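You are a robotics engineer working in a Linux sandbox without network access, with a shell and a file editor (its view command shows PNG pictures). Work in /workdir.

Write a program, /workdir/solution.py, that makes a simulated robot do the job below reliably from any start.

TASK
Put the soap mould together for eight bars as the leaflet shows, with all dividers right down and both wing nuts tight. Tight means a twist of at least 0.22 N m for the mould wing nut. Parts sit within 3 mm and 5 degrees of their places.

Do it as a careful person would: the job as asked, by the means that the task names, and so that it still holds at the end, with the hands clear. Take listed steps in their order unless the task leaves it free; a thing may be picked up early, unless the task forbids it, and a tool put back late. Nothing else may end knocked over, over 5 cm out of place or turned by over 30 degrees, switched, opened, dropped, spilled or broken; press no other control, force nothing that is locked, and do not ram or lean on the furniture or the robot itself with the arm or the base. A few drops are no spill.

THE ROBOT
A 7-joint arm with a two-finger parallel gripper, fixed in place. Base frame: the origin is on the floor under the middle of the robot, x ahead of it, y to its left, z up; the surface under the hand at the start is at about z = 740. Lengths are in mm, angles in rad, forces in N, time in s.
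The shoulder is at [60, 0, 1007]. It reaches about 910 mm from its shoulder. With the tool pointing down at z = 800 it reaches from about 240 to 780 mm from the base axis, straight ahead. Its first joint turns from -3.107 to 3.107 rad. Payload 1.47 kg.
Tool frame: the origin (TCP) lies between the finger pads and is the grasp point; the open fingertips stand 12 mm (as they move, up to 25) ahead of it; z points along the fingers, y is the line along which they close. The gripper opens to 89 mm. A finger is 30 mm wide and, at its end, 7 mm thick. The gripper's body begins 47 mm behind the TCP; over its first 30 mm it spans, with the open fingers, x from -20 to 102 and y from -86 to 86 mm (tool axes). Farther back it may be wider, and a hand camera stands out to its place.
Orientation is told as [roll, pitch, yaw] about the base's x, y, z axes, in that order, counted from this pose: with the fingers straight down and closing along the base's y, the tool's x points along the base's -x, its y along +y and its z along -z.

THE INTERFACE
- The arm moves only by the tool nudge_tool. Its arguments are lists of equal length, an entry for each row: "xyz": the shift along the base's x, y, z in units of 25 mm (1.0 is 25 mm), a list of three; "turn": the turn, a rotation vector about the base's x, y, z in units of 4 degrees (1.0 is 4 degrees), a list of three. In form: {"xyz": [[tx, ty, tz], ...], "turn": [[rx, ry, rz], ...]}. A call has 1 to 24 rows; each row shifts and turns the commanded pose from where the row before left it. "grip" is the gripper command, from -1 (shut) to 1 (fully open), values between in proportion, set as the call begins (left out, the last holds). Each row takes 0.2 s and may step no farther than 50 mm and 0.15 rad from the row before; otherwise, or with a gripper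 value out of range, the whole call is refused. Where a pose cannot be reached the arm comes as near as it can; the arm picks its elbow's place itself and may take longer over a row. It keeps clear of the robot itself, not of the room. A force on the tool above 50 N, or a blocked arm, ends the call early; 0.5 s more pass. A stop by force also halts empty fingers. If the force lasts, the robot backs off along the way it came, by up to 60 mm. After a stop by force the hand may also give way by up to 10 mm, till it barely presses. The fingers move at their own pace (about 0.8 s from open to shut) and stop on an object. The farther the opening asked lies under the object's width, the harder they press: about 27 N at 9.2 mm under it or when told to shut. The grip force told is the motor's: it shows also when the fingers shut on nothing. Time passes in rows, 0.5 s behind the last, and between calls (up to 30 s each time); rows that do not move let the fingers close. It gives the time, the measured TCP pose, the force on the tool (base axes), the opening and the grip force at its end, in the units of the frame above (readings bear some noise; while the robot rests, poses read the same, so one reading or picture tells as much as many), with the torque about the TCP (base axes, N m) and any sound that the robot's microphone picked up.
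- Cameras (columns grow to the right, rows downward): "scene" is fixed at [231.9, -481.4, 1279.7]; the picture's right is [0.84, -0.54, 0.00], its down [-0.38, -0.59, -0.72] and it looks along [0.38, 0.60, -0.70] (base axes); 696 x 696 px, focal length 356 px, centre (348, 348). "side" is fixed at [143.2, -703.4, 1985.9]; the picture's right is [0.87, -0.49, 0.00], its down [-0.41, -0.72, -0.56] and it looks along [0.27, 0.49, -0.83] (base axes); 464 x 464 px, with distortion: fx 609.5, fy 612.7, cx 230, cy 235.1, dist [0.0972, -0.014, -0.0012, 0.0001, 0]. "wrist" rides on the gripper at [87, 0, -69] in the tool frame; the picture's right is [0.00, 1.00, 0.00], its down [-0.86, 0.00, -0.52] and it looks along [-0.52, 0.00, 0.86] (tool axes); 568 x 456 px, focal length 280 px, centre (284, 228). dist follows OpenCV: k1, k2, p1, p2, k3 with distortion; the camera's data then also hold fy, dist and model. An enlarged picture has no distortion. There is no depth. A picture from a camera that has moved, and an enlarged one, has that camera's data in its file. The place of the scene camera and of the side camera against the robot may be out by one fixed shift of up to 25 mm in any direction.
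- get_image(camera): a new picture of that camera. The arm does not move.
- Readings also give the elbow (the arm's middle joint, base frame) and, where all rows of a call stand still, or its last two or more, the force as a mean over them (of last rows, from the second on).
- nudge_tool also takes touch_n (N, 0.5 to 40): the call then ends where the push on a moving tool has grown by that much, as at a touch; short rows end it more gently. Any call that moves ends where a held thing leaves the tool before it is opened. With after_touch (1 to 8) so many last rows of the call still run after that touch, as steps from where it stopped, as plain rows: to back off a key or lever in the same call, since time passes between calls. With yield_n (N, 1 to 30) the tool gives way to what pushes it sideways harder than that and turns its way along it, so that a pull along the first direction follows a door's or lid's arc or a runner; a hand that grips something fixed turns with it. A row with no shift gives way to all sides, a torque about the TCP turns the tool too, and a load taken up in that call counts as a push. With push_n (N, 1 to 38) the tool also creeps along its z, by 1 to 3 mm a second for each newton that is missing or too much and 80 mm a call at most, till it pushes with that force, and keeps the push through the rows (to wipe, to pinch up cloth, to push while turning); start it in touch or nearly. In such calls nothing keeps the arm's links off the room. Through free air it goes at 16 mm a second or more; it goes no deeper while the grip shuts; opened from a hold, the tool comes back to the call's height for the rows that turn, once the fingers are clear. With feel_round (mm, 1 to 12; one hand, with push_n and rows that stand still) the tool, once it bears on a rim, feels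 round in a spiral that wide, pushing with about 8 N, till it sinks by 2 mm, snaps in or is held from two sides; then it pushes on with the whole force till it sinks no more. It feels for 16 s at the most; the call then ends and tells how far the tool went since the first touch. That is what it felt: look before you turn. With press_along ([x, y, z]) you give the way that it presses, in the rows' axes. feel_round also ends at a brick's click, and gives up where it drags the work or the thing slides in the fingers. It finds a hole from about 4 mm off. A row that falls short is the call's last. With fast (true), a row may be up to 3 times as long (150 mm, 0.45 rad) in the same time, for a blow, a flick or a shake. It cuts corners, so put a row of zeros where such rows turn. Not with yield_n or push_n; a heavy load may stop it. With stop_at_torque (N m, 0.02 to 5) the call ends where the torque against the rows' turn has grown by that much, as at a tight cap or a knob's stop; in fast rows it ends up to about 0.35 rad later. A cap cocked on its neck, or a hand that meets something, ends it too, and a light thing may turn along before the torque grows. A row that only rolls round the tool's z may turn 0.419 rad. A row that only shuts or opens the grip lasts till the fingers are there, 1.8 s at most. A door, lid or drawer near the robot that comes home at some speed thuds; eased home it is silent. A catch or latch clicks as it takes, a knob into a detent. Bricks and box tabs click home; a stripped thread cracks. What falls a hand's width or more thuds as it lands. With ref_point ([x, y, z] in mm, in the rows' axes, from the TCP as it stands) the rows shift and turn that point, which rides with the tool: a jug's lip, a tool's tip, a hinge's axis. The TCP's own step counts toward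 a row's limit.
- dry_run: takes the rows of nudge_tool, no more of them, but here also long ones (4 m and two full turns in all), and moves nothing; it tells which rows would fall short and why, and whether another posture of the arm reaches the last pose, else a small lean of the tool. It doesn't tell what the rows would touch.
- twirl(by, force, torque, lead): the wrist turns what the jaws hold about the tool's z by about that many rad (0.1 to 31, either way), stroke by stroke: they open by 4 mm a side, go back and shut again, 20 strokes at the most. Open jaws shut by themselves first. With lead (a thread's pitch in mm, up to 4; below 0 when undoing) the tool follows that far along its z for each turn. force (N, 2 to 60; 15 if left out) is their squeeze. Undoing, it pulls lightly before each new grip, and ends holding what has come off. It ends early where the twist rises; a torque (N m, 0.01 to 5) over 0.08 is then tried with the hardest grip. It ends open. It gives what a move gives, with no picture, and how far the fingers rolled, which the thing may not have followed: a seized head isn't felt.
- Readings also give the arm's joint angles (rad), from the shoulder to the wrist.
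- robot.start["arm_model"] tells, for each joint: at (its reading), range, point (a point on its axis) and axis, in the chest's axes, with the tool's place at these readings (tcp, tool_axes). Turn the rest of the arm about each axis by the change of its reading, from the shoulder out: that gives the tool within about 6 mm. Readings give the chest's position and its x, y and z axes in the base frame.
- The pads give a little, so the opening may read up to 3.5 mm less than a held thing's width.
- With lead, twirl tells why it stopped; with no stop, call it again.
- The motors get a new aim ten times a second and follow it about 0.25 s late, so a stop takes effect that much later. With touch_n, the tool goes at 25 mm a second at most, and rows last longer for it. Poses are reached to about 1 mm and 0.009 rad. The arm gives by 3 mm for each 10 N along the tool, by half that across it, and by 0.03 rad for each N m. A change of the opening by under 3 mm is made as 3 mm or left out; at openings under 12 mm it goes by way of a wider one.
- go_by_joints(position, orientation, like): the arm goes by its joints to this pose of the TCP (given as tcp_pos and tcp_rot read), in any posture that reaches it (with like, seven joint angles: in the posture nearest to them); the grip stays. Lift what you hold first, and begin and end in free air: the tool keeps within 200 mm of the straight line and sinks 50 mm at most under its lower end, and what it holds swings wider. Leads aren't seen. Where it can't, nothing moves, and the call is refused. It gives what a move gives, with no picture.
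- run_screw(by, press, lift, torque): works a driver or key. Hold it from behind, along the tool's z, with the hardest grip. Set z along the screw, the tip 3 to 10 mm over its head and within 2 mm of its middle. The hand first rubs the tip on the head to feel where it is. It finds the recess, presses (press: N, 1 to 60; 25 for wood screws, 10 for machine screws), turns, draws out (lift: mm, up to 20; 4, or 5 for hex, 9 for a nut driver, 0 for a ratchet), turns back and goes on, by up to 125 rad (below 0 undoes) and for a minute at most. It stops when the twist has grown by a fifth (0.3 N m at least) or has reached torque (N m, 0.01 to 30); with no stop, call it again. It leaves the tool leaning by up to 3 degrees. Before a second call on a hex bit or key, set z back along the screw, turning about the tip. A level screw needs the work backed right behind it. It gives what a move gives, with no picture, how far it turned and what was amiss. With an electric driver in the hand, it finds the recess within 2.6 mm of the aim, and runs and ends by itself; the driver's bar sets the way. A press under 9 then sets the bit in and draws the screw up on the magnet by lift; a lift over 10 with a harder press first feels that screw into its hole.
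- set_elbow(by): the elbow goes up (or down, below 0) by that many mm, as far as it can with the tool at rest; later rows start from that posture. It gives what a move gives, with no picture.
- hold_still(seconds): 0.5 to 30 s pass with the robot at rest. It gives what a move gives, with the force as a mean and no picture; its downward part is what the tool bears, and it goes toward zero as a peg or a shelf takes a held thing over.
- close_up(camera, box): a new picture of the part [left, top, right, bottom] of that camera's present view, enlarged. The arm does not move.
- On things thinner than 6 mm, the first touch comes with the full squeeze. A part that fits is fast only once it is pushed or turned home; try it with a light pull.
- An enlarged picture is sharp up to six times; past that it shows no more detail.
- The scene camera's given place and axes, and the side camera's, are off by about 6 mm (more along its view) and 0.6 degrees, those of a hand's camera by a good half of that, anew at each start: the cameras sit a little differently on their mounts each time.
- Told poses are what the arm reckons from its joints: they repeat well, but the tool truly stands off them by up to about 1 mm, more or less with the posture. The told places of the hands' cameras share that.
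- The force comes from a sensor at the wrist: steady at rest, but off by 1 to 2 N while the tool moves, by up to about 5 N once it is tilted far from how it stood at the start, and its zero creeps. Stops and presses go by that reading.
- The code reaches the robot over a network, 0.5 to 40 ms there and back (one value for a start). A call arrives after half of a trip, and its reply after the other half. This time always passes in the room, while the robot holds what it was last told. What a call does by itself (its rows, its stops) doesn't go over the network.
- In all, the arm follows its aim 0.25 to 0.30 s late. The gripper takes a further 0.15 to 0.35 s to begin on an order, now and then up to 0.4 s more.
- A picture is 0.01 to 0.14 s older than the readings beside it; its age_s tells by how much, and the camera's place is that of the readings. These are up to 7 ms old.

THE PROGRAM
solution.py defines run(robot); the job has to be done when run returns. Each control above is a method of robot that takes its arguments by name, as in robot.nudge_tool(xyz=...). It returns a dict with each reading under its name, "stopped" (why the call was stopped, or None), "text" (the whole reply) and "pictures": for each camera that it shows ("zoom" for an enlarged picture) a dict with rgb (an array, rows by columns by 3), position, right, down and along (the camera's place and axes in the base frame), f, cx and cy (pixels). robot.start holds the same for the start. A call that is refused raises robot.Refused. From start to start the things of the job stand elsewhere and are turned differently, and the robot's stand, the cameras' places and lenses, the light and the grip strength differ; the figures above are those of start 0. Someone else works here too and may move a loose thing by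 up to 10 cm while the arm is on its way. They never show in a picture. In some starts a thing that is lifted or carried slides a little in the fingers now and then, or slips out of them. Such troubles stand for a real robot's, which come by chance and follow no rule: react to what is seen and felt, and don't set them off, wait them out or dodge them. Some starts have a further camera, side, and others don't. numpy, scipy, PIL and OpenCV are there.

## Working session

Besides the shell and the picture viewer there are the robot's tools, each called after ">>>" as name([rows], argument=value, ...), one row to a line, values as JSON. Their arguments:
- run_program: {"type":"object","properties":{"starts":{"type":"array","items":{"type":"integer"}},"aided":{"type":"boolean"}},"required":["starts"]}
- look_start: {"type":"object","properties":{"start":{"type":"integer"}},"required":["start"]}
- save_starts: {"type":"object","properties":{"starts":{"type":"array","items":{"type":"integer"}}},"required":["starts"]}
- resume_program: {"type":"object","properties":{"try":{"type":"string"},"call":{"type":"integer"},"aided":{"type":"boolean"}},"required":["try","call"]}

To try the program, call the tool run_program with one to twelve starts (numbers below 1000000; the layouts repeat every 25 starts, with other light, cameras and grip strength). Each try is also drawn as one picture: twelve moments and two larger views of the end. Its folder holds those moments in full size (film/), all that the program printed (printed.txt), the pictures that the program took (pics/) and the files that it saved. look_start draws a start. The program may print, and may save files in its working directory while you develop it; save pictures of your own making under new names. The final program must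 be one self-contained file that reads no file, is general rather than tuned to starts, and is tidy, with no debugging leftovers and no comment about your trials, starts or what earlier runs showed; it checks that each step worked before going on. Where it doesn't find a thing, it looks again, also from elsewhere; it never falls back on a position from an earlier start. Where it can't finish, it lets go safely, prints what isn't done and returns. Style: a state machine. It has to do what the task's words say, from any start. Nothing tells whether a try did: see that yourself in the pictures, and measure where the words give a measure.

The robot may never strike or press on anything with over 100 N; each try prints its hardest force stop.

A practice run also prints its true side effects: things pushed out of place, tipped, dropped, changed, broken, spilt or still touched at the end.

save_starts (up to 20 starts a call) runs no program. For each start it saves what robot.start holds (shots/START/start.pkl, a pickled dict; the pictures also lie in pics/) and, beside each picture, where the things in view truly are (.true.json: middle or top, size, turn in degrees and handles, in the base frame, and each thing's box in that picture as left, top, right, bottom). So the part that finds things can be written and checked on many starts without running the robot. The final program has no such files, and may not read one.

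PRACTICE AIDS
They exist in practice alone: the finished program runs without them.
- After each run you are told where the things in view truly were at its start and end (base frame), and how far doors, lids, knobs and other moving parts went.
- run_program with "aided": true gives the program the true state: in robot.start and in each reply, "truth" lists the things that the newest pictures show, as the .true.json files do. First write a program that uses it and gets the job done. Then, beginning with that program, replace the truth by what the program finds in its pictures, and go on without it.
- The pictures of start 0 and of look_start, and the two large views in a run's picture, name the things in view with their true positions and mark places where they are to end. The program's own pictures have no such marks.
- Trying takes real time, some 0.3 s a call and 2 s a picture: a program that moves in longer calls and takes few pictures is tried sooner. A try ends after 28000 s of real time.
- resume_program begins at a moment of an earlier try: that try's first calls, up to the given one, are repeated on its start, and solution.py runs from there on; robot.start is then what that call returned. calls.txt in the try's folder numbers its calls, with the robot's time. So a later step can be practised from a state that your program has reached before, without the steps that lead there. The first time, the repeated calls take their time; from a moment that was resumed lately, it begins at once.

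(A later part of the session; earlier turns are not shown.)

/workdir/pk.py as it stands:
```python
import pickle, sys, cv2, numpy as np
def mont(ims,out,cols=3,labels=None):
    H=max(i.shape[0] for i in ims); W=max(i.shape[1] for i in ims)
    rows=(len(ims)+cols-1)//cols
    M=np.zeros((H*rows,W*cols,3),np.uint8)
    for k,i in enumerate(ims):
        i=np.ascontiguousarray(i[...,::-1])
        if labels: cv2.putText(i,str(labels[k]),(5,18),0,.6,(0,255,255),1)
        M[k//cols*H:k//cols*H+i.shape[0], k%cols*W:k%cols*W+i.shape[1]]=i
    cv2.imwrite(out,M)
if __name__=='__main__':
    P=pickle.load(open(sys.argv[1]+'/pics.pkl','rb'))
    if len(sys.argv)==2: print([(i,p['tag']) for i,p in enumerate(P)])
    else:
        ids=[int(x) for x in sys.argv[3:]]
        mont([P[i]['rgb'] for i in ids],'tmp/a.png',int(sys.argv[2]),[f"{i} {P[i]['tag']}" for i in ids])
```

View /workdir/tmp/a.png

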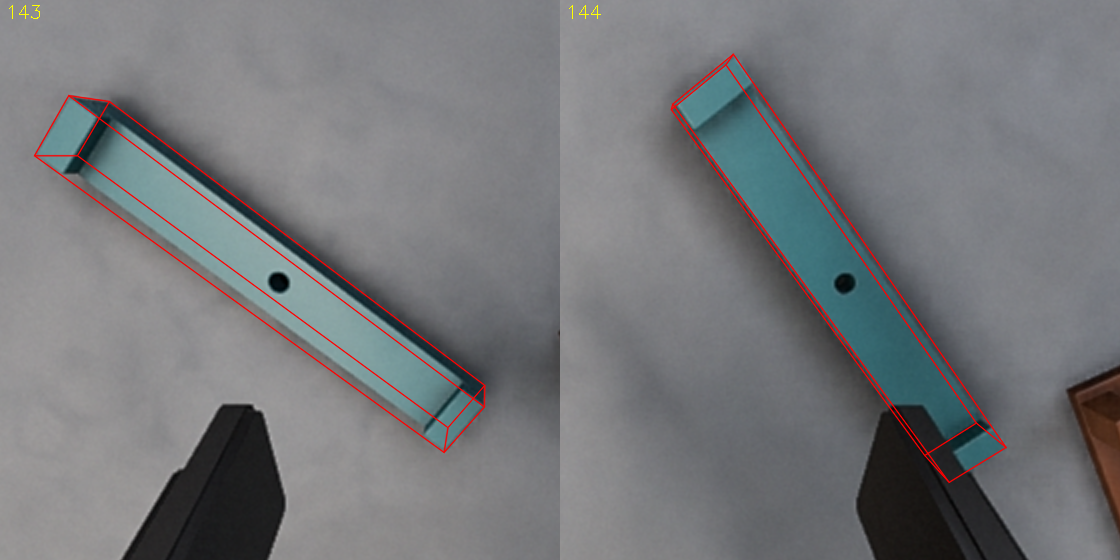

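```bash
cd /workdir && ls && grep -n "def refit" -A75 src/g_bench.py
```

```text
__pycache__
dev
lg
lgs
mk
mont.py
pics
pk.py
runs
shots
show_truth.py
solution.py
src
src_bak1
src_bak2
src_bak3
src_bak4
src_bak5
src_bak6
src_bak7
src_bak8
start0
sv
tmp
265:    def refit(self, views, part, reaches):
266-        """Fits a loose board to the views and gives the match; one about flat on the table is taken to be so.
267-
268-        The top edge of a standing board hardly tells how it leans, so the room that it would have counts too.
269-        """
270-        shape, trials = part.shape, []
271-        top = shift(z=round(0.6 * part.pose[2, 2]) * shape.size[2] / 2)
272-        starts = [part.pose @ top @ turned_over(shape, EX, roll * DEG) @ inv(top) for roll in (0, -10, 10, -20, 20)]
273-        if shape is BAR:
274-            starts.append(part.pose @ turned_over(shape, EX))
275-        for rank, start in enumerate(starts):
276-            match = self.eye.best_fit(views, part, [start], AT_REST, self.things, reaches)
277-            overlap = -min(clearance(part.pose, shape.solids, self.others(part)), 0)
278-            trials.append((match.merit - 4 * overlap - 2 * rank, match, part.pose))
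279-        _, match, part.pose = max(trials, key=lambda trial: trial[0])
280-        normal = part.pose[:3, 1] * np.sign(part.pose[2, 1])
281-        levelled = shift(*part.middle) @ spin(np.cross(normal, EZ)) @ shift(*-part.middle) @ part.pose
282-        flat = resting(levelled, shape, TABLE_Z)
283-        if normal[2] > 0.99 and norm(apply(flat - part.pose, corners(shape.bounds))).max() < 2.5:
284-            part.pose = flat
285-        return match
286-
287-    def sight_loose(self, views, part, starts, reaches):
288-        """Fits a loose board where it was seen, or else farther along its length, and gives the match."""
289-        match = self.eye.best_fit(views, part, starts, where_seen(part), self.things, reaches)
290-        if 0.3 < match.share < 0.9:
291-            pushed = Body(part.shape, part.pose)
292-            starts = [part.pose @ shift(side * along) for along in range(6, 43, 6) for side in (-1, 1)]
293-            other = self.eye.best_fit(views, pushed, starts, where_seen(part), self.others(part), reaches)
294-            if other.share > match.share + 0.06 and other.ends > match.ends + 2:
295-                part.pose, match = pushed.pose, other
296-        return match
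297-
298-    def sight_mould(self, views=None):
299-        """Fits the mould and a held board to a new picture, or to these; gives the matches."""
300-        views, load = views or [self.arm.look()], self.load
301-        held = {load: FIXED} if load and load.shape is not NUT else {}
302-        clear = dict.fromkeys(held, LEVEL_IN_FINGERS) if load and load.shape.colour != "wood" else held
303-        before = {body: body.pose for body in [self.base, *self.boards, *held]}
304-        self.eye.fit(views, {self.base: ON_TABLE, **dict.fromkeys(self.boards, FIXED), **held},
305-                     self.things, (4, 2.5, 1.5))
306-        matches = self.eye.fit(views, {self.base: ON_TABLE, **dict.fromkeys(self.boards, IN_SEAT), **clear},
307-                               self.things, (1.2, 0.8, 0.6))
308-        for body, match in matches.items():
309-            if match.belied:
310-                body.pose = before[body]
311-        return matches
312-
313-    def mould_match(self, matches):
314-        """The match of the base and the boards in it, taken as one."""
315-        own = [matches[body] for body in [self.base] + self.boards]
316-        return Match(sum(match.seen for match in own), sum(match.found for match in own))
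317-
318-    def mould_stands(self):
319-        matches = self.sight_mould()
320-        return self.mould_match(matches).share > 0.6 and not any(
321-            matches[part].doubtful if part.shape is SIDE else matches[part].belied for part in self.unsecured)
322-
323-    def sides_stand(self, lean):
324-        """Whether a picture shows that neither long side is pushed outwards by more than this at its top."""
325-        view = self.arm.look()
326-        for part in self.placed[:2]:
327-            side = Body(SIDE, part.frame)
328-            starts = [part.frame @ shift(y=-out) for out in (0, 3, 6)]
329-            match = self.eye.best_fit([view], side, starts, slack(1, 2, 0.3, 0.1, 0.05, 0.1),
330-                                      self.others(part) + [self.load], (2.5, 1.5, 0.8))
331-            if match.convincing and change_between(part.frame, side.pose)[1] < -lean:
332-                return False
333-        return True
334-
335-    def sight_load(self):
336-        """Fits the held board to a picture and gives the match; a poor fit leaves its pose as it was."""
337-        load, before = self.load, self.load.pose
338-        match = self.eye.fit([self.arm.look()], {load: in_fingers(load)}, self.things, (3, 1.5, 0.8))[load]
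339-        if not match.convincing:
340-            load.pose = before
```

```bash
cd /workdir && cat dev/ckload.py && cat dev/sub.py && cat mk && wc -l src/*.py
```

```text
# load a checkpoint offline
import glob,os,types,sys
os.chdir('/workdir/tmp')
exec(''.join(open(f).read() for f in sorted(glob.glob('/workdir/src/[a-y]_*.py')))+open('/workdir/dev/hooks.py').read())
os.chdir('/workdir')
def ck(path):
    u=Un(open(glob.glob('/workdir/runs/'+path)[0],'rb')); u.robot=None; j=u.load(); j.arm.__dict__.setdefault('out_of_reach',[]); j.__dict__.setdefault('rests_used',[]); return j
def views_of(run,idx):
    P=pickle.load(open('/workdir/runs/%s/views.pkl'%run,'rb')); out=[]
    for i in idx:
        v=View.__new__(View); v.__dict__.update(P[i]); v._keys={}; v.rgb=np.float32(cv2.imdecode(P[i]['png'],1)); out.append(v)
    return out
def regather(run,c,idx,verbose=True):
    global log
    j=ck('%s/ck_%d_search.pkl'%(run,c)); j.misses=[]; V=views_of(run,idx); place=j.scene if j.scene is not None else np.array([500,0,0])
    old=log
    if verbose: log=lambda *a: builtins.print(' '.join(map(str,a))[:110]) if a[0].strip().split()[0] in('rect','best') else None
    before=list(j.loose)+j.placed; t=time.time(); j.gather(V,(place[:2]-230,place[:2]+230) if j.scene is not None else WORK_AREA); log=old
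    builtins.print('==>',run,c,'%.0fs'%(time.time()-t),[(ab(p.shape),desc(p.frame),p in j.placed) for p in j.loose+j.placed if p not in before],'lacking',[ab(s) for s in j.lacking()])
    return j,V
sys.path.insert(0,'/workdir')
from pk import mont
def wire(j,V,bodies,k=2,half=110,cols=4):
    ims=[]
    for v in V:
        im=cv2.resize(np.clip(v.rgb,0,255).astype(np.uint8),None,fx=k,fy=k,interpolation=cv2.INTER_CUBIC)
        for b,col in zip(bodies,((255,0,0),(0,0,255),(0,255,0))):
            c=(j.eye.project(v,apply(b.frame,corners(b.shape.bounds)))+.5)*k-.5
            for a in range(8):
                for m in (1,2,4):
                    if not a&m: cv2.line(im,tuple(np.int32(c[a]*8)),tuple(np.int32(c[a|m]*8)),col,1,cv2.LINE_AA,3)
        u=np.int32(j.eye.project(v,bodies[0].middle)*k); h=half*k
        ims.append(np.pad(im,((3*h,3*h),(3*h,3*h),(0,0)))[u[1]+2*h:u[1]+4*h,u[0]+2*h:u[0]+4*h])
    mont(ims,'/workdir/tmp/a.png',cols,[str(v.n) for v in V])
def P(*a): return pose(a[:3],Rotation.from_euler('xyz',a[3:],degrees=True).as_matrix())
import os; os.chdir('/workdir')
def sub(p,*pairs):
    s=open(p).read()
    for a,b in zip(pairs[::2],pairs[1::2]):
        assert s.count(a)==1,(p,a,s.count(a)); s=s.replace(a,b)
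    open(p,'w').write(s)
def cut(p,start,stop,new):
    s=open(p).read(); assert s.count(start)==1,(p,start,s.count(start)); i=s.index(start); j=s.index(stop,i) if stop else len(s)
    open(p,'w').write(s[:i]+new+s[j:])
#!/bin/sh
cd /workdir; cat src/[a-y]_*.py dev/hooks.py "$@" > solution.py; python3 -m py_compile solution.py
   101 src/a_geometry.py
   146 src/b_shapes.py
   284 src/c_fit.py
   185 src/d_find.py
    87 src/d_nut.py
   275 src/e_arm.py
   409 src/f_plan.py
    85 src/f_plan_nut.py
   343 src/g_bench.py
   778 src/h_job.py
  2693 total
```

```bash
cd /workdir && cat src/a_geometry.py src/b_shapes.py src/c_fit.py
```

```text
"""Puts the eight-bar soap mould together, step by step as its leaflet shows.

Lengths are in mm, angles in rad, forces in N. A pose is a 4 x 4 matrix. The frame of a
board-like part has its origin in the middle of its top face, x along it and z up.
"""
import functools
import itertools
import math
import re
from dataclasses import dataclass, replace

import cv2
import numpy as np
from scipy import ndimage, optimize
from scipy.spatial.transform import Rotation

DEG = math.pi / 180
EX, EY, EZ = np.eye(3)


# ---------------------------------------------------------------- poses

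def rot(vector):
    return Rotation.from_rotvec(np.asarray(vector, float)).as_matrix()


def rot_vector(matrix):
    return Rotation.from_matrix(matrix).as_rotvec()


def pose(position=(0, 0, 0), axes=None):
    result = np.eye(4)
    result[:3, 3] = position
    if axes is not None:
        result[:3, :3] = axes
    return result


def flat_pose(x, y, z, yaw=0.0):
    return pose((x, y, z), rot(EZ * yaw))


def shift(x=0.0, y=0.0, z=0.0):
    return pose((x, y, z))


def spin(vector):
    return pose(axes=rot(vector))


def inv(frame):
    return pose(-frame[:3, :3].T @ frame[:3, 3], frame[:3, :3].T)


def apply(frame, points):
    return np.asarray(points, float) @ frame[:3, :3].T + frame[:3, 3]


def yaw_of(frame):
    return math.atan2(frame[1, 0], frame[0, 0])


def wrap(angle, period=2 * math.pi):
    return (angle + period / 2) % period - period / 2


def norm(vectors):
    return np.linalg.norm(vectors, axis=-1)


def dot(one, other):
    return np.sum(one * other, axis=-1)


def unit(vectors):
    vectors = np.asarray(vectors, float)
    return vectors / (norm(vectors)[..., None] + 1e-12)


def gap(one, other):
    """Distance and angle between two poses."""
    return norm(one[:3, 3] - other[:3, 3]), norm(rot_vector(one[:3, :3] @ other[:3, :3].T))


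def blend(one, other, share):
    turn = rot_vector(other[:3, :3] @ one[:3, :3].T)
    return pose(one[:3, 3] + share * (other[:3, 3] - one[:3, 3]), rot(share * turn) @ one[:3, :3])


def box(x0, x1, y0, y1, z0, z1):
    return np.sort(np.array([[x0, y0, z0], [x1, y1, z1]], float), axis=0)


def grown(solids, margin):
    return solids + np.array([[-margin], [margin]])


def corners(bounds):
    return np.array(list(itertools.product(*bounds.T)))


# ---------------------------------------------------------------- shapes of the parts

class Shape:
    """A board with box-shaped cut-outs: its solid boxes and points along its outer edges."""

    def __init__(self, name, colour, size, cuts=(), extras=(), top=0.0):
        self.name, self.colour, self.size = name, colour, np.array(size, float)
        length, width, height = size
        self.bounds = box(-length / 2, length / 2, -width / 2, width / 2, top - height, top)
        self.solids = [self.bounds]
        for cut in cuts:
            self.solids = [rest for solid in self.solids for rest in self._without(solid, cut)]
        self._sample_edges()
        self.middle = self.bounds.mean(axis=0)
        self.solids = np.array(self.solids + list(extras))
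        self.hull = np.array([self.bounds] + list(extras))

    @staticmethod
    def _without(solid, cut):
        if np.any(cut[0] >= solid[1]) or np.any(cut[1] <= solid[0]):
            return [solid]
        pieces, core = [], solid.copy()
        for axis, end in itertools.product((2, 1, 0), (0, 1)):
            if core[0, axis] < cut[end, axis] < core[1, axis]:
                piece = core.copy()
                piece[1 - end, axis] = core[end, axis] = cut[end, axis]
                pieces.append(piece)
        return pieces

    def _filled(self, point):
        return any(np.all(point > solid[0]) and np.all(point < solid[1]) for solid in self.solids)

    def _sample_edges(self):
        """Edge points with their direction, the normals of both faces and the length they stand for."""
        marks = [np.unique([solid[:, axis] for solid in self.solids]) for axis in range(3)]
        samples = []
        for along, first, second in ((0, 1, 2), (1, 2, 0), (2, 0, 1)):
            way, one, two = np.eye(3)[[along, first, second]]
            for p, q in itertools.product(marks[first], marks[second]):
                for start, stop in zip(marks[along], marks[along][1:]):
                    middle = way * (start + stop) / 2 + one * p + two * q
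                    filled = [(a, b) for a in (-1, 1) for b in (-1, 1)
                              if self._filled(middle + 0.01 * (a * one + b * two))]
                    if len(filled) != 1 or stop - start < 3:
                        continue
                    span = stop - start - 2.4
                    count = max(3, int(span / 3))
                    for offset in (np.arange(count) + 0.5) / count - 0.5:
                        samples.append((middle + way * span * offset, way,
                                        -filled[0][0] * one, -filled[0][1] * two))
        self.points, self.ways, self.face_a, self.face_b = map(np.array, zip(*samples))

    def add_hole(self, radius):
        """Adds the rim of a round hole in the middle of the top face."""
        angles = np.linspace(0, 2 * math.pi, 20, endpoint=False)
        out = np.c_[np.cos(angles), np.sin(angles), 0 * angles]
        self.points = np.r_[self.points, radius * out]
        self.ways = np.r_[self.ways, np.cross(EZ, out)]
        self.face_a = np.r_[self.face_a, np.tile(EZ, (len(out), 1))]
        self.face_b = np.r_[self.face_b, -out]
        return self


TABLE_Z = 740.0
BASE_HEIGHT = 21.0
GROOVE_Y, GROOVE_DEPTH = 67.0, 6.0
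WALL_HEIGHT = 50.0
END_X = 107.8
CROSS_X = (-52.0, 0.0, 52.0)
STUD_X, STUD_HEIGHT = 122.0, 72.0
BAR_THICKNESS = 12.0

BASE = Shape("base", "dull wood", (292, 184, BASE_HEIGHT),
             [box(-134.6, 134.6, y - 7.6, y + 7.6, -GROOVE_DEPTH, 1) for y in (-GROOVE_Y, GROOVE_Y)],
             [box(x - 3, x + 3, -3, 3, 0, STUD_HEIGHT) for x in (-STUD_X, STUD_X)])
SIDE = Shape("long side", "wood", (268, 14, 56),
             [box(x - 6.6, x + 6.6, 2, 8, -57, 1) for x in (-END_X, END_X)]
             + [box(x - 2.6, x + 2.6, 2, 8, -57, 1) for x in CROSS_X])
END = Shape("short end", "wood", (129, 12, 50), [box(-2.6, 2.6, 2, 7, -51, 1)])
LONG_DIVIDER = Shape("long divider", "white", (210, 4, 50),
                     [box(x - 2.6, x + 2.6, -3, 3, -25.5, 1) for x in CROSS_X])
CROSS_DIVIDER = Shape("cross divider", "white", (129, 4, 50), [box(-2.6, 2.6, -3, 3, -51, -24.5)])
BAR = Shape("clamp bar", "teal", (172, 24, 20),
            [box(-75, 75, -13, 13, -21, -BAR_THICKNESS)]).add_hole(3.9)
HUB_RADIUS, HUB_HEIGHT, WING_SPAN, TIP_HEIGHT = 7.8, 9.5, 34.0, 13.2
NUT = Shape("wing nut", "brass", (WING_SPAN, 2 * HUB_RADIUS, 18.6), top=18.6)
WING_OUTLINE = ((6, 2.4), (12.1, 4.1), (17, 11), (17, 15.4), (14, 18.6), (10.2, 17.6), (5.8, 9.6))
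NUT_PIECES = [np.array([(HUB_RADIUS * math.cos(a), HUB_RADIUS * math.sin(a), z)
                        for a in np.arange(0, 360, 15) * DEG for z in (0, HUB_HEIGHT)])] + [
    np.array([(side * x, y, z) for x, z in WING_OUTLINE for y in (-1.4, 1.4)]) for side in (-1, 1)]
LEAFLET = Shape("leaflet", "printed white", (430, 10, 10), extras=[box(-215, 215, 0, 305, -30, 0)])
LEAFLET_SLOPE = 62 * DEG
RACK_FLOOR, PEG_HEIGHT = 6.0, 16.0
LONG_RACK = Shape("rack", "red", (180, 140, RACK_FLOOR), extras=[
    box(x - 9, x + 9, -72, 72, 0, PEG_HEIGHT) for x in (-77.5, 77.5)])
SHORT_RACK = Shape("rack", "red", (100, 212, RACK_FLOOR), extras=[
    box(x - 9, x + 9, -109, 109, 0, PEG_HEIGHT) for x in (-38.5, 38.5)])
WIDE_SLOTS = {LONG_RACK: (77.0, 50.0, 15.0), SHORT_RACK: (38.0, 88.0, 12.8)}  # x, y and width
DIVIDERS = (LONG_DIVIDER, CROSS_DIVIDER)


def turned_over(shape, axis, angle=math.pi):
    """A turn of the shape about an axis through its middle."""
    return shift(*shape.middle) @ spin(axis * angle) @ shift(*-shape.middle)


def symmetries(shape):
    """The turns that leave a board looking the same."""
    return np.eye(4), turned_over(shape, EY if shape in (SIDE, END) else EZ)


@dataclass(eq=False)
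class Body:
    """A thing and its pose: in the room, on the body that carries it, or in the tool frame while it is held."""
    shape: Shape
    pose: np.ndarray
    held: bool = False
    carrier: "Body" = None

    @property
    def frame(self):
        return self.carrier.frame @ self.pose if self.carrier else self.pose

    @property
    def middle(self):
        return apply(self.frame, self.shape.middle)


def fingertip_reach(opening):
    """How far the fingertips stand ahead of the TCP; the fingers swing on links."""
    return math.sqrt(55 ** 2 - (opening / 2 - 9.5) ** 2) - 30.0


def finger_boxes(opening):
    """Fingers and their links in the tool frame."""
    tip, half = fingertip_reach(opening), opening / 2
    pieces = ((15.5, 7, 0, 39), (9, 13, 9, 39), (15, 19, 39, 52), (13, 35, 50, 62), (13, 51, 59, 95))
    return np.array([box(-x, x, side * half, side * (half + y), tip - z0, tip - z1)
                     for side in (-1, 1) for x, y, z0, z1 in pieces])


HAND_BOXES = np.array([box(-25, 25, -52, 52, -90, -47), box(-37, 37, -52, 52, -150, -90),
                       box(-56, -30, -16, 16, -117, -80), box(37, 80, -6, 6, -125, -90),
                       box(74, 108, -15, 15, -97, -64), box(-42, 42, -52, 52, -300, -150)])


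# ---------------------------------------------------------------- pictures and edge fitting

KEY_CHANNEL = {"wood": (1.0, 0.2, -0.35), "dull wood": (1.3, 0.0, -0.8), "white": (0.2, 0.3, 0.5),
               "teal": (-1.7, 1.1, 0.6)}
EDGE_GLOW = 0.8


def ramp(values, zero, one):
    return np.clip((values - zero) / (one - zero), 0, 1)


class View:
    """One picture of the wrist camera, with the pose of the tool."""

    def __init__(self, picture, tool, opening):
        self.f, self.cx, self.cy = picture["f"], picture["cx"], picture["cy"]
        rgb = np.asarray(picture["rgb"], np.float32)
        if picture.get("dist") is not None:
            given = np.array([[self.f, 0, self.cx - 0.5], [0, picture.get("fy", self.f), self.cy - 0.5], [0, 0, 1]])
            ideal = given.copy()
            ideal[1, 1] = self.f
            rgb = cv2.undistort(rgb, given, np.array(picture["dist"], float), None, ideal)
        self.rgb = rgb
        self.height, self.width = rgb.shape[:2]
        self.tool, self.opening = tool, opening
        self._keys = {}

    def key(self, colour):
        """The picture in the one channel that shows a part's lit face best."""
        if colour not in self._keys:
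            self._keys[colour] = cv2.GaussianBlur(self.rgb @ np.float32(KEY_CHANNEL[colour]), (0, 0), 0.7)
        return self._keys[colour]

    def grey(self):
        """The commonest dull colour, which from above is that of the table."""
        colours = self.rgb[::3, ::3].reshape(-1, 3)
        total = colours.sum(axis=1)
        dull = colours[(np.ptp(colours, axis=1) < 0.12 * total) & (total > 150) & (total < 570)]
        return np.median(dull, axis=0) if len(dull) else np.float32((110, 110, 110))

    def likeness(self, colour):
        """From 0 to 1, how well each pixel fits a part's colour."""
        if colour == "printed white":
            paper = cv2.morphologyEx(self.likeness("white"), cv2.MORPH_CLOSE, np.ones((9, 9), np.uint8))
            framed = np.pad(paper > 0.5, ((1, 0), (0, 0)), constant_values=True)
            return np.maximum(paper, ndimage.binary_fill_holes(framed)[1:])
        red, green, blue = np.moveaxis(cv2.GaussianBlur(self.rgb, (0, 0), 0.6) / self.grey(), -1, 0)
        total = red + green + blue + 0.1
        warm, yellow = (red - green) / total, (green - blue) / total
        if colour == "white":
            return ramp(total, 3.8, 4.7) * ramp(np.abs(warm + yellow), 0.1, 0.06)
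        if colour == "teal":
            return ramp(warm, -0.03, -0.06) * ramp(yellow, 0.02, 0)
        if colour == "brass":
            return ramp(yellow - 0.5 * np.abs(warm), 0.1, 0.14) * ramp(total, 0.8, 1.4)
        return ramp(yellow, 0.02, 0.045) * ramp(warm, 0, 0.02) * ramp(yellow - 0.55 * warm, 0, 0.015)

    def pixels(self, in_camera):
        depth = np.maximum(in_camera[..., 2:], 1e-3)
        return self.f * in_camera[..., :2] / depth + (self.cx - 0.5, self.cy - 0.5)

    def inside(self, pixels, margin=0):
        return np.all((pixels > margin) & (pixels < (self.width - 1 - margin, self.height - 1 - margin)), axis=-1)

    def frame_of(self, body):
        return self.tool @ body.pose if body.held else body.frame


def first_hit(starts, rays, frame, solids):
    """After how many of its own lengths each ray meets one of the boxes, which are given in `frame`."""
    starts, rays = apply(inv(frame), starts)[..., None, None, :], (rays @ frame[:3, :3])[..., None, None, :]
    cuts = (solids - starts) / np.where(np.abs(rays) < 1e-9, 1e-9, rays)
    enter, leave = cuts.min(axis=-2).max(axis=-1), cuts.max(axis=-2).min(axis=-1)
    return np.where((enter < leave) & (leave > 0), enter, np.inf).min(axis=-1)


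def hidden(points, eye, frame, solids):
    return first_hit(eye, points - eye, frame, solids) < 1


def sample(image, pixels):
    pixels = np.float32(pixels)
    return cv2.remap(image, pixels[..., 0], pixels[..., 1], cv2.INTER_LINEAR, borderMode=cv2.BORDER_REPLICATE)


def nudged(frame, change):
    return frame @ pose(change[:3], rot(change[3:]))


def change_between(frame, other):
    step = inv(frame) @ other
    return np.r_[step[:3, 3], rot_vector(step[:3, :3])]


def leverage(frame, points, slopes):
    """How readings with these slopes at these points change as the frame shifts and turns along its own axes."""
    slopes = slopes @ frame[:3, :3]
    return np.c_[slopes, np.cross(apply(inv(frame), points), slopes)]


def slack(x, y, z, roll, pitch, yaw):
    """How far a pose may be off along and round its own axes (mm and degrees)."""
    return np.array([x, y, z, roll * DEG, pitch * DEG, yaw * DEG])


@dataclass
class Match:
    """How many of a body's edge points were in sight and how many were found; `ends` counts the crosswise ones."""
    seen: int = 0
    found: float = 0.0
    ends: float = 0.0

    @property
    def share(self):
        return self.found / max(self.seen, 1)

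    @property
    def merit(self):
        return 2 * self.found - self.seen + 2 * self.ends

    @property
    def convincing(self):
        return self.seen > 15 and self.share > 0.7

    @property
    def doubtful(self):
        return self.seen > 40 and self.share < 0.56

    @property
    def belied(self):
        return self.seen > 40 and self.share < 0.35


class Eye:
    """The wrist camera: fits the edges of known shapes to its pictures."""

    def __init__(self, picture, tool):
        axes = np.array([picture["right"], picture["down"], picture["along"]], float).T
        self.mount = inv(tool) @ pose(picture["position"], Rotation.from_matrix(axes).as_matrix())

    def camera(self, view):
        return view.tool @ self.mount

    def project(self, view, points):
        return view.pixels(apply(inv(self.camera(view)), points))

    def rays(self, view, pixels):
        """The rays through the pixels, each reaching 1 mm along the camera's view."""
        plane = (np.asarray(pixels, float) - (view.cx - 0.5, view.cy - 0.5)) / view.f
        return np.concatenate([plane, np.ones(plane.shape[:-1] + (1,))], axis=-1) @ self.camera(view)[:3, :3].T

    def on_level(self, view, pixels, z):
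        """Where the rays through the pixels meet the height z."""
        eye, rays = self.camera(view)[:3, 3], self.rays(view, pixels)
        return eye + rays * (z - eye[2]) / rays[..., 2:]

    def centre_on_fingers(self, view):
        """Shifts the camera's seat sideways until the shut fingers stand where the view shows them."""
        tip = apply(inv(self.mount), (15.5, 0, fingertip_reach(0) - 5))
        column, row = view.pixels(tip)
        left = int(column) - 40
        brightness = np.log(cv2.GaussianBlur(view.rgb.sum(axis=2), (0, 0), 0.8) + 60)
        steps = np.gradient(brightness[int(row) - 8:int(row) + 20, left:left + 81], axis=1)
        mirrored = sum(np.convolve(np.maximum(step, 0), np.maximum(-step, 0)) for step in steps)
        best = 70 + int(mirrored[70:91].argmax())
        before, at, after = mirrored[best - 1:best + 2]
        middle = left + (best + 0.5 * (before - after) / min(before - 2 * at + after, -1e-9)) / 2
        self.mount = shift(y=np.clip((column - middle) * tip[2] / view.f, -1.5, 1.5)) @ self.mount

    def edges_in_sight(self, view, camera, body, others):
        """Edge points of the body's upward faces that the camera sees, and the way out of the face there."""
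        frame, shape = view.frame_of(body), body.shape
        axes, eye = frame[:3, :3], camera[:3, 3]
        a_is_up = shape.face_a @ axes[2] > shape.face_b @ axes[2]
        lit = np.where(a_is_up[:, None], shape.face_a, shape.face_b) @ axes.T
        out = np.where(a_is_up[:, None], shape.face_b, shape.face_a) @ axes.T
        points = apply(frame, shape.points)
        level = np.abs(np.sum(lit * (points - apply(frame, shape.middle)), axis=1))
        outermost = (level > np.abs(lit @ axes) @ shape.size / 2 - 0.1) | (shape is BAR)
        keep = (lit[:, 2] > 0.42) & outermost & (np.sum(lit * unit(eye - points), axis=1) > 0.15)
        in_camera = apply(inv(camera), points)
        keep &= (in_camera[:, 2] > 20) & view.inside(view.pixels(in_camera), 4)
        index = np.flatnonzero(keep)
        blockers = [(view.frame_of(other), other.shape.solids) for other in others if other is not body]
        blockers.append((view.tool, np.r_[finger_boxes(view.opening), HAND_BOXES[:1]] + box(-1, 1, -0.3, 0.3, -1, 1)))
        for step in (-1.0, 1.2):
            for blocker in blockers + [(frame, shape.solids)]:
                if len(index):
                    index = index[~hidden(points[index] + 0.3 * lit[index] + step * out[index], eye, *blocker)]
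        return points[index], shape.ways[index] @ axes.T, out[index]

    def measure(self, view, camera, body, others, reach):
        """Looks across each edge, `reach` mm to either side, for the step from the lit face to its surroundings."""
        points, ways, out = self.edges_in_sight(view, camera, body, others)
        if not len(points):
            return None
        to_camera = inv(camera)
        in_camera = apply(to_camera, points)
        pixels = view.pixels(in_camera)
        along = unit(view.pixels(apply(to_camera, points + 0.5 * ways)) - pixels)
        across = along[:, ::-1] * (1, -1)
        outward = np.sum(across * (view.pixels(apply(to_camera, points + 0.5 * out)) - pixels), axis=1)
        across *= np.sign(outward)[:, None]
        scale = view.f / in_camera[:, 2]
        span = np.maximum(reach * scale, 2.0)
        steps = np.arange(-math.ceil(span.max()) - 2, math.ceil(span.max()) + 2.1, 0.5)
        line = pixels[:, None] + across[:, None] * steps[None, :, None]
        image = view.key(body.shape.colour)
        profile = sum(sample(image, line + along[:, None] * side) for side in (-0.8, 0, 0.8)) / 3
        fall = np.zeros_like(profile)
        fall[:, 2:-2] = (profile[:, :-4] - profile[:, 4:]) / 2
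        peak = (fall >= np.roll(fall, 1, 1)) & (fall > np.roll(fall, -1, 1)) & (np.abs(steps) <= span[:, None])
        merit = np.where(peak, np.sqrt(np.maximum(fall, 0)) * np.exp(-0.5 * (steps / span[:, None]) ** 2), 0)
        best = np.clip(merit.argmax(axis=1), 1, len(steps) - 2)
        before, at, after = (fall[np.arange(len(best)), best + k] for k in (-1, 0, 1))
        offset = steps[best] + 0.25 * (before - after) / np.minimum(before - 2 * at + after, -1e-6)
        strength = np.where(merit.max(axis=1) > 0, np.clip((at - 1.5) / 5, 0, 1), 0)
        slope = np.c_[across, -np.sum(across * in_camera[:, :2], axis=1) / in_camera[:, 2]] * scale[:, None]
        crosswise = np.abs(ways @ view.frame_of(body)[:3, 0]) < 0.5
        return (points, slope @ camera[:3, :3].T, 2 * np.abs(outward),
                (np.where(strength > 0, offset, 0), strength, scale, crosswise))

    def fit(self, views, free, others=(), reaches=(3, 1.5, 0.8, 0.6), mount_slack=None):
        """Moves the bodies in `free` (each with its slack) onto their edges in the views.

        With `mount_slack` (round the TCP) the camera's seat on the hand is fitted too. Gives a Match for each body.
        """
        bodies = list(free)
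        everything = bodies + [body for body in others if body not in free]
        first_view = len(bodies) + 1
        drift = slack(0.25, 0.25, 0.25, 0.03, 0.03, 0.03) if len(views) > 1 else np.full(6, 1e-6)
        slacks = np.concatenate([free[body] for body in bodies]
                                + [np.full(6, 1e-6) if mount_slack is None else mount_slack] + [drift] * len(views))
        priors = [body.pose.copy() for body in bodies] + [np.eye(4)] * (1 + len(views))
        state = [frame.copy() for frame in priors]
        matches = {}
        for reach in reaches:
            samples = []
            for v, view in enumerate(views):
                camera = view.tool @ state[len(bodies)] @ self.mount @ state[first_view + v]
                for b, body in enumerate(bodies):
                    measured = self.measure(view, camera, body, everything, reach)
                    if measured is None:
                        continue
                    points, slope, widening, readings = measured
                    row = np.zeros((len(points), len(state), 6))
                    for mover in {body, body.carrier} & set(bodies):
                        row[:, bodies.index(mover)] = leverage(view.frame_of(mover), points, slope)
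                    row[:, len(bodies)] = -leverage(view.tool, points, slope)
                    row[:, first_view + v] = 0 if body.held else -leverage(camera, points, slope)
                    glow = np.outer(EDGE_GLOW * np.hypot(1, 0.4 * widening), np.eye(len(bodies))[b])
                    samples.append((np.c_[row.reshape(len(points), -1) * slacks, glow],
                                    np.full(len(points), b), *readings))
            if not samples:
                return {body: Match() for body in bodies}
            rows, owners, offsets, weights, scales, crosswise = map(np.concatenate, zip(*samples))
            so_far = np.concatenate([change_between(*pair) for pair in zip(priors, state)]) / slacks
            so_far, noise, rest = np.r_[so_far, np.zeros(len(bodies))], np.hypot(0.35, 0.15 * scales), offsets
            for tolerance in (1.0, 0.7, 0.5, 0.35, 0.25, 0.25):
                limit = np.maximum(tolerance * reach * scales, 1.2 * noise)
                weight = weights / (1 + (rest / limit) ** 2) ** 2 / (2 * noise) ** 2
                step = np.linalg.solve(rows.T @ (rows * weight[:, None]) + np.eye(len(so_far)),
                                       rows.T @ (weight * offsets) - so_far)
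                rest = offsets - rows @ step
            changes = (step[:len(slacks)] * slacks).reshape(-1, 6)
            state = [nudged(frame, change) for frame, change in zip(state, changes)]
            found = ramp(weights, 0, 0.4) * (np.abs(rest) < 2.5 * noise)
            for b, body in enumerate(bodies):
                body.pose, own = state[b], owners == b
                matches[body] = Match(int(own.sum()), found[own].sum(), found[own & crosswise].sum())
        if mount_slack is not None:
            self.mount = state[len(bodies)] @ self.mount
        return matches

    def best_fit(self, views, body, starts, freedom, others, reaches):
        """Fits the body from each of several poses and leaves it at the one that matches best."""
        trials = []
        for start in starts:
            body.pose = start
            trials.append((self.fit(views, {body: freedom}, others, reaches)[body], body.pose))
        match, body.pose = max(trials, key=lambda trial: trial[0].merit)
        return match
```

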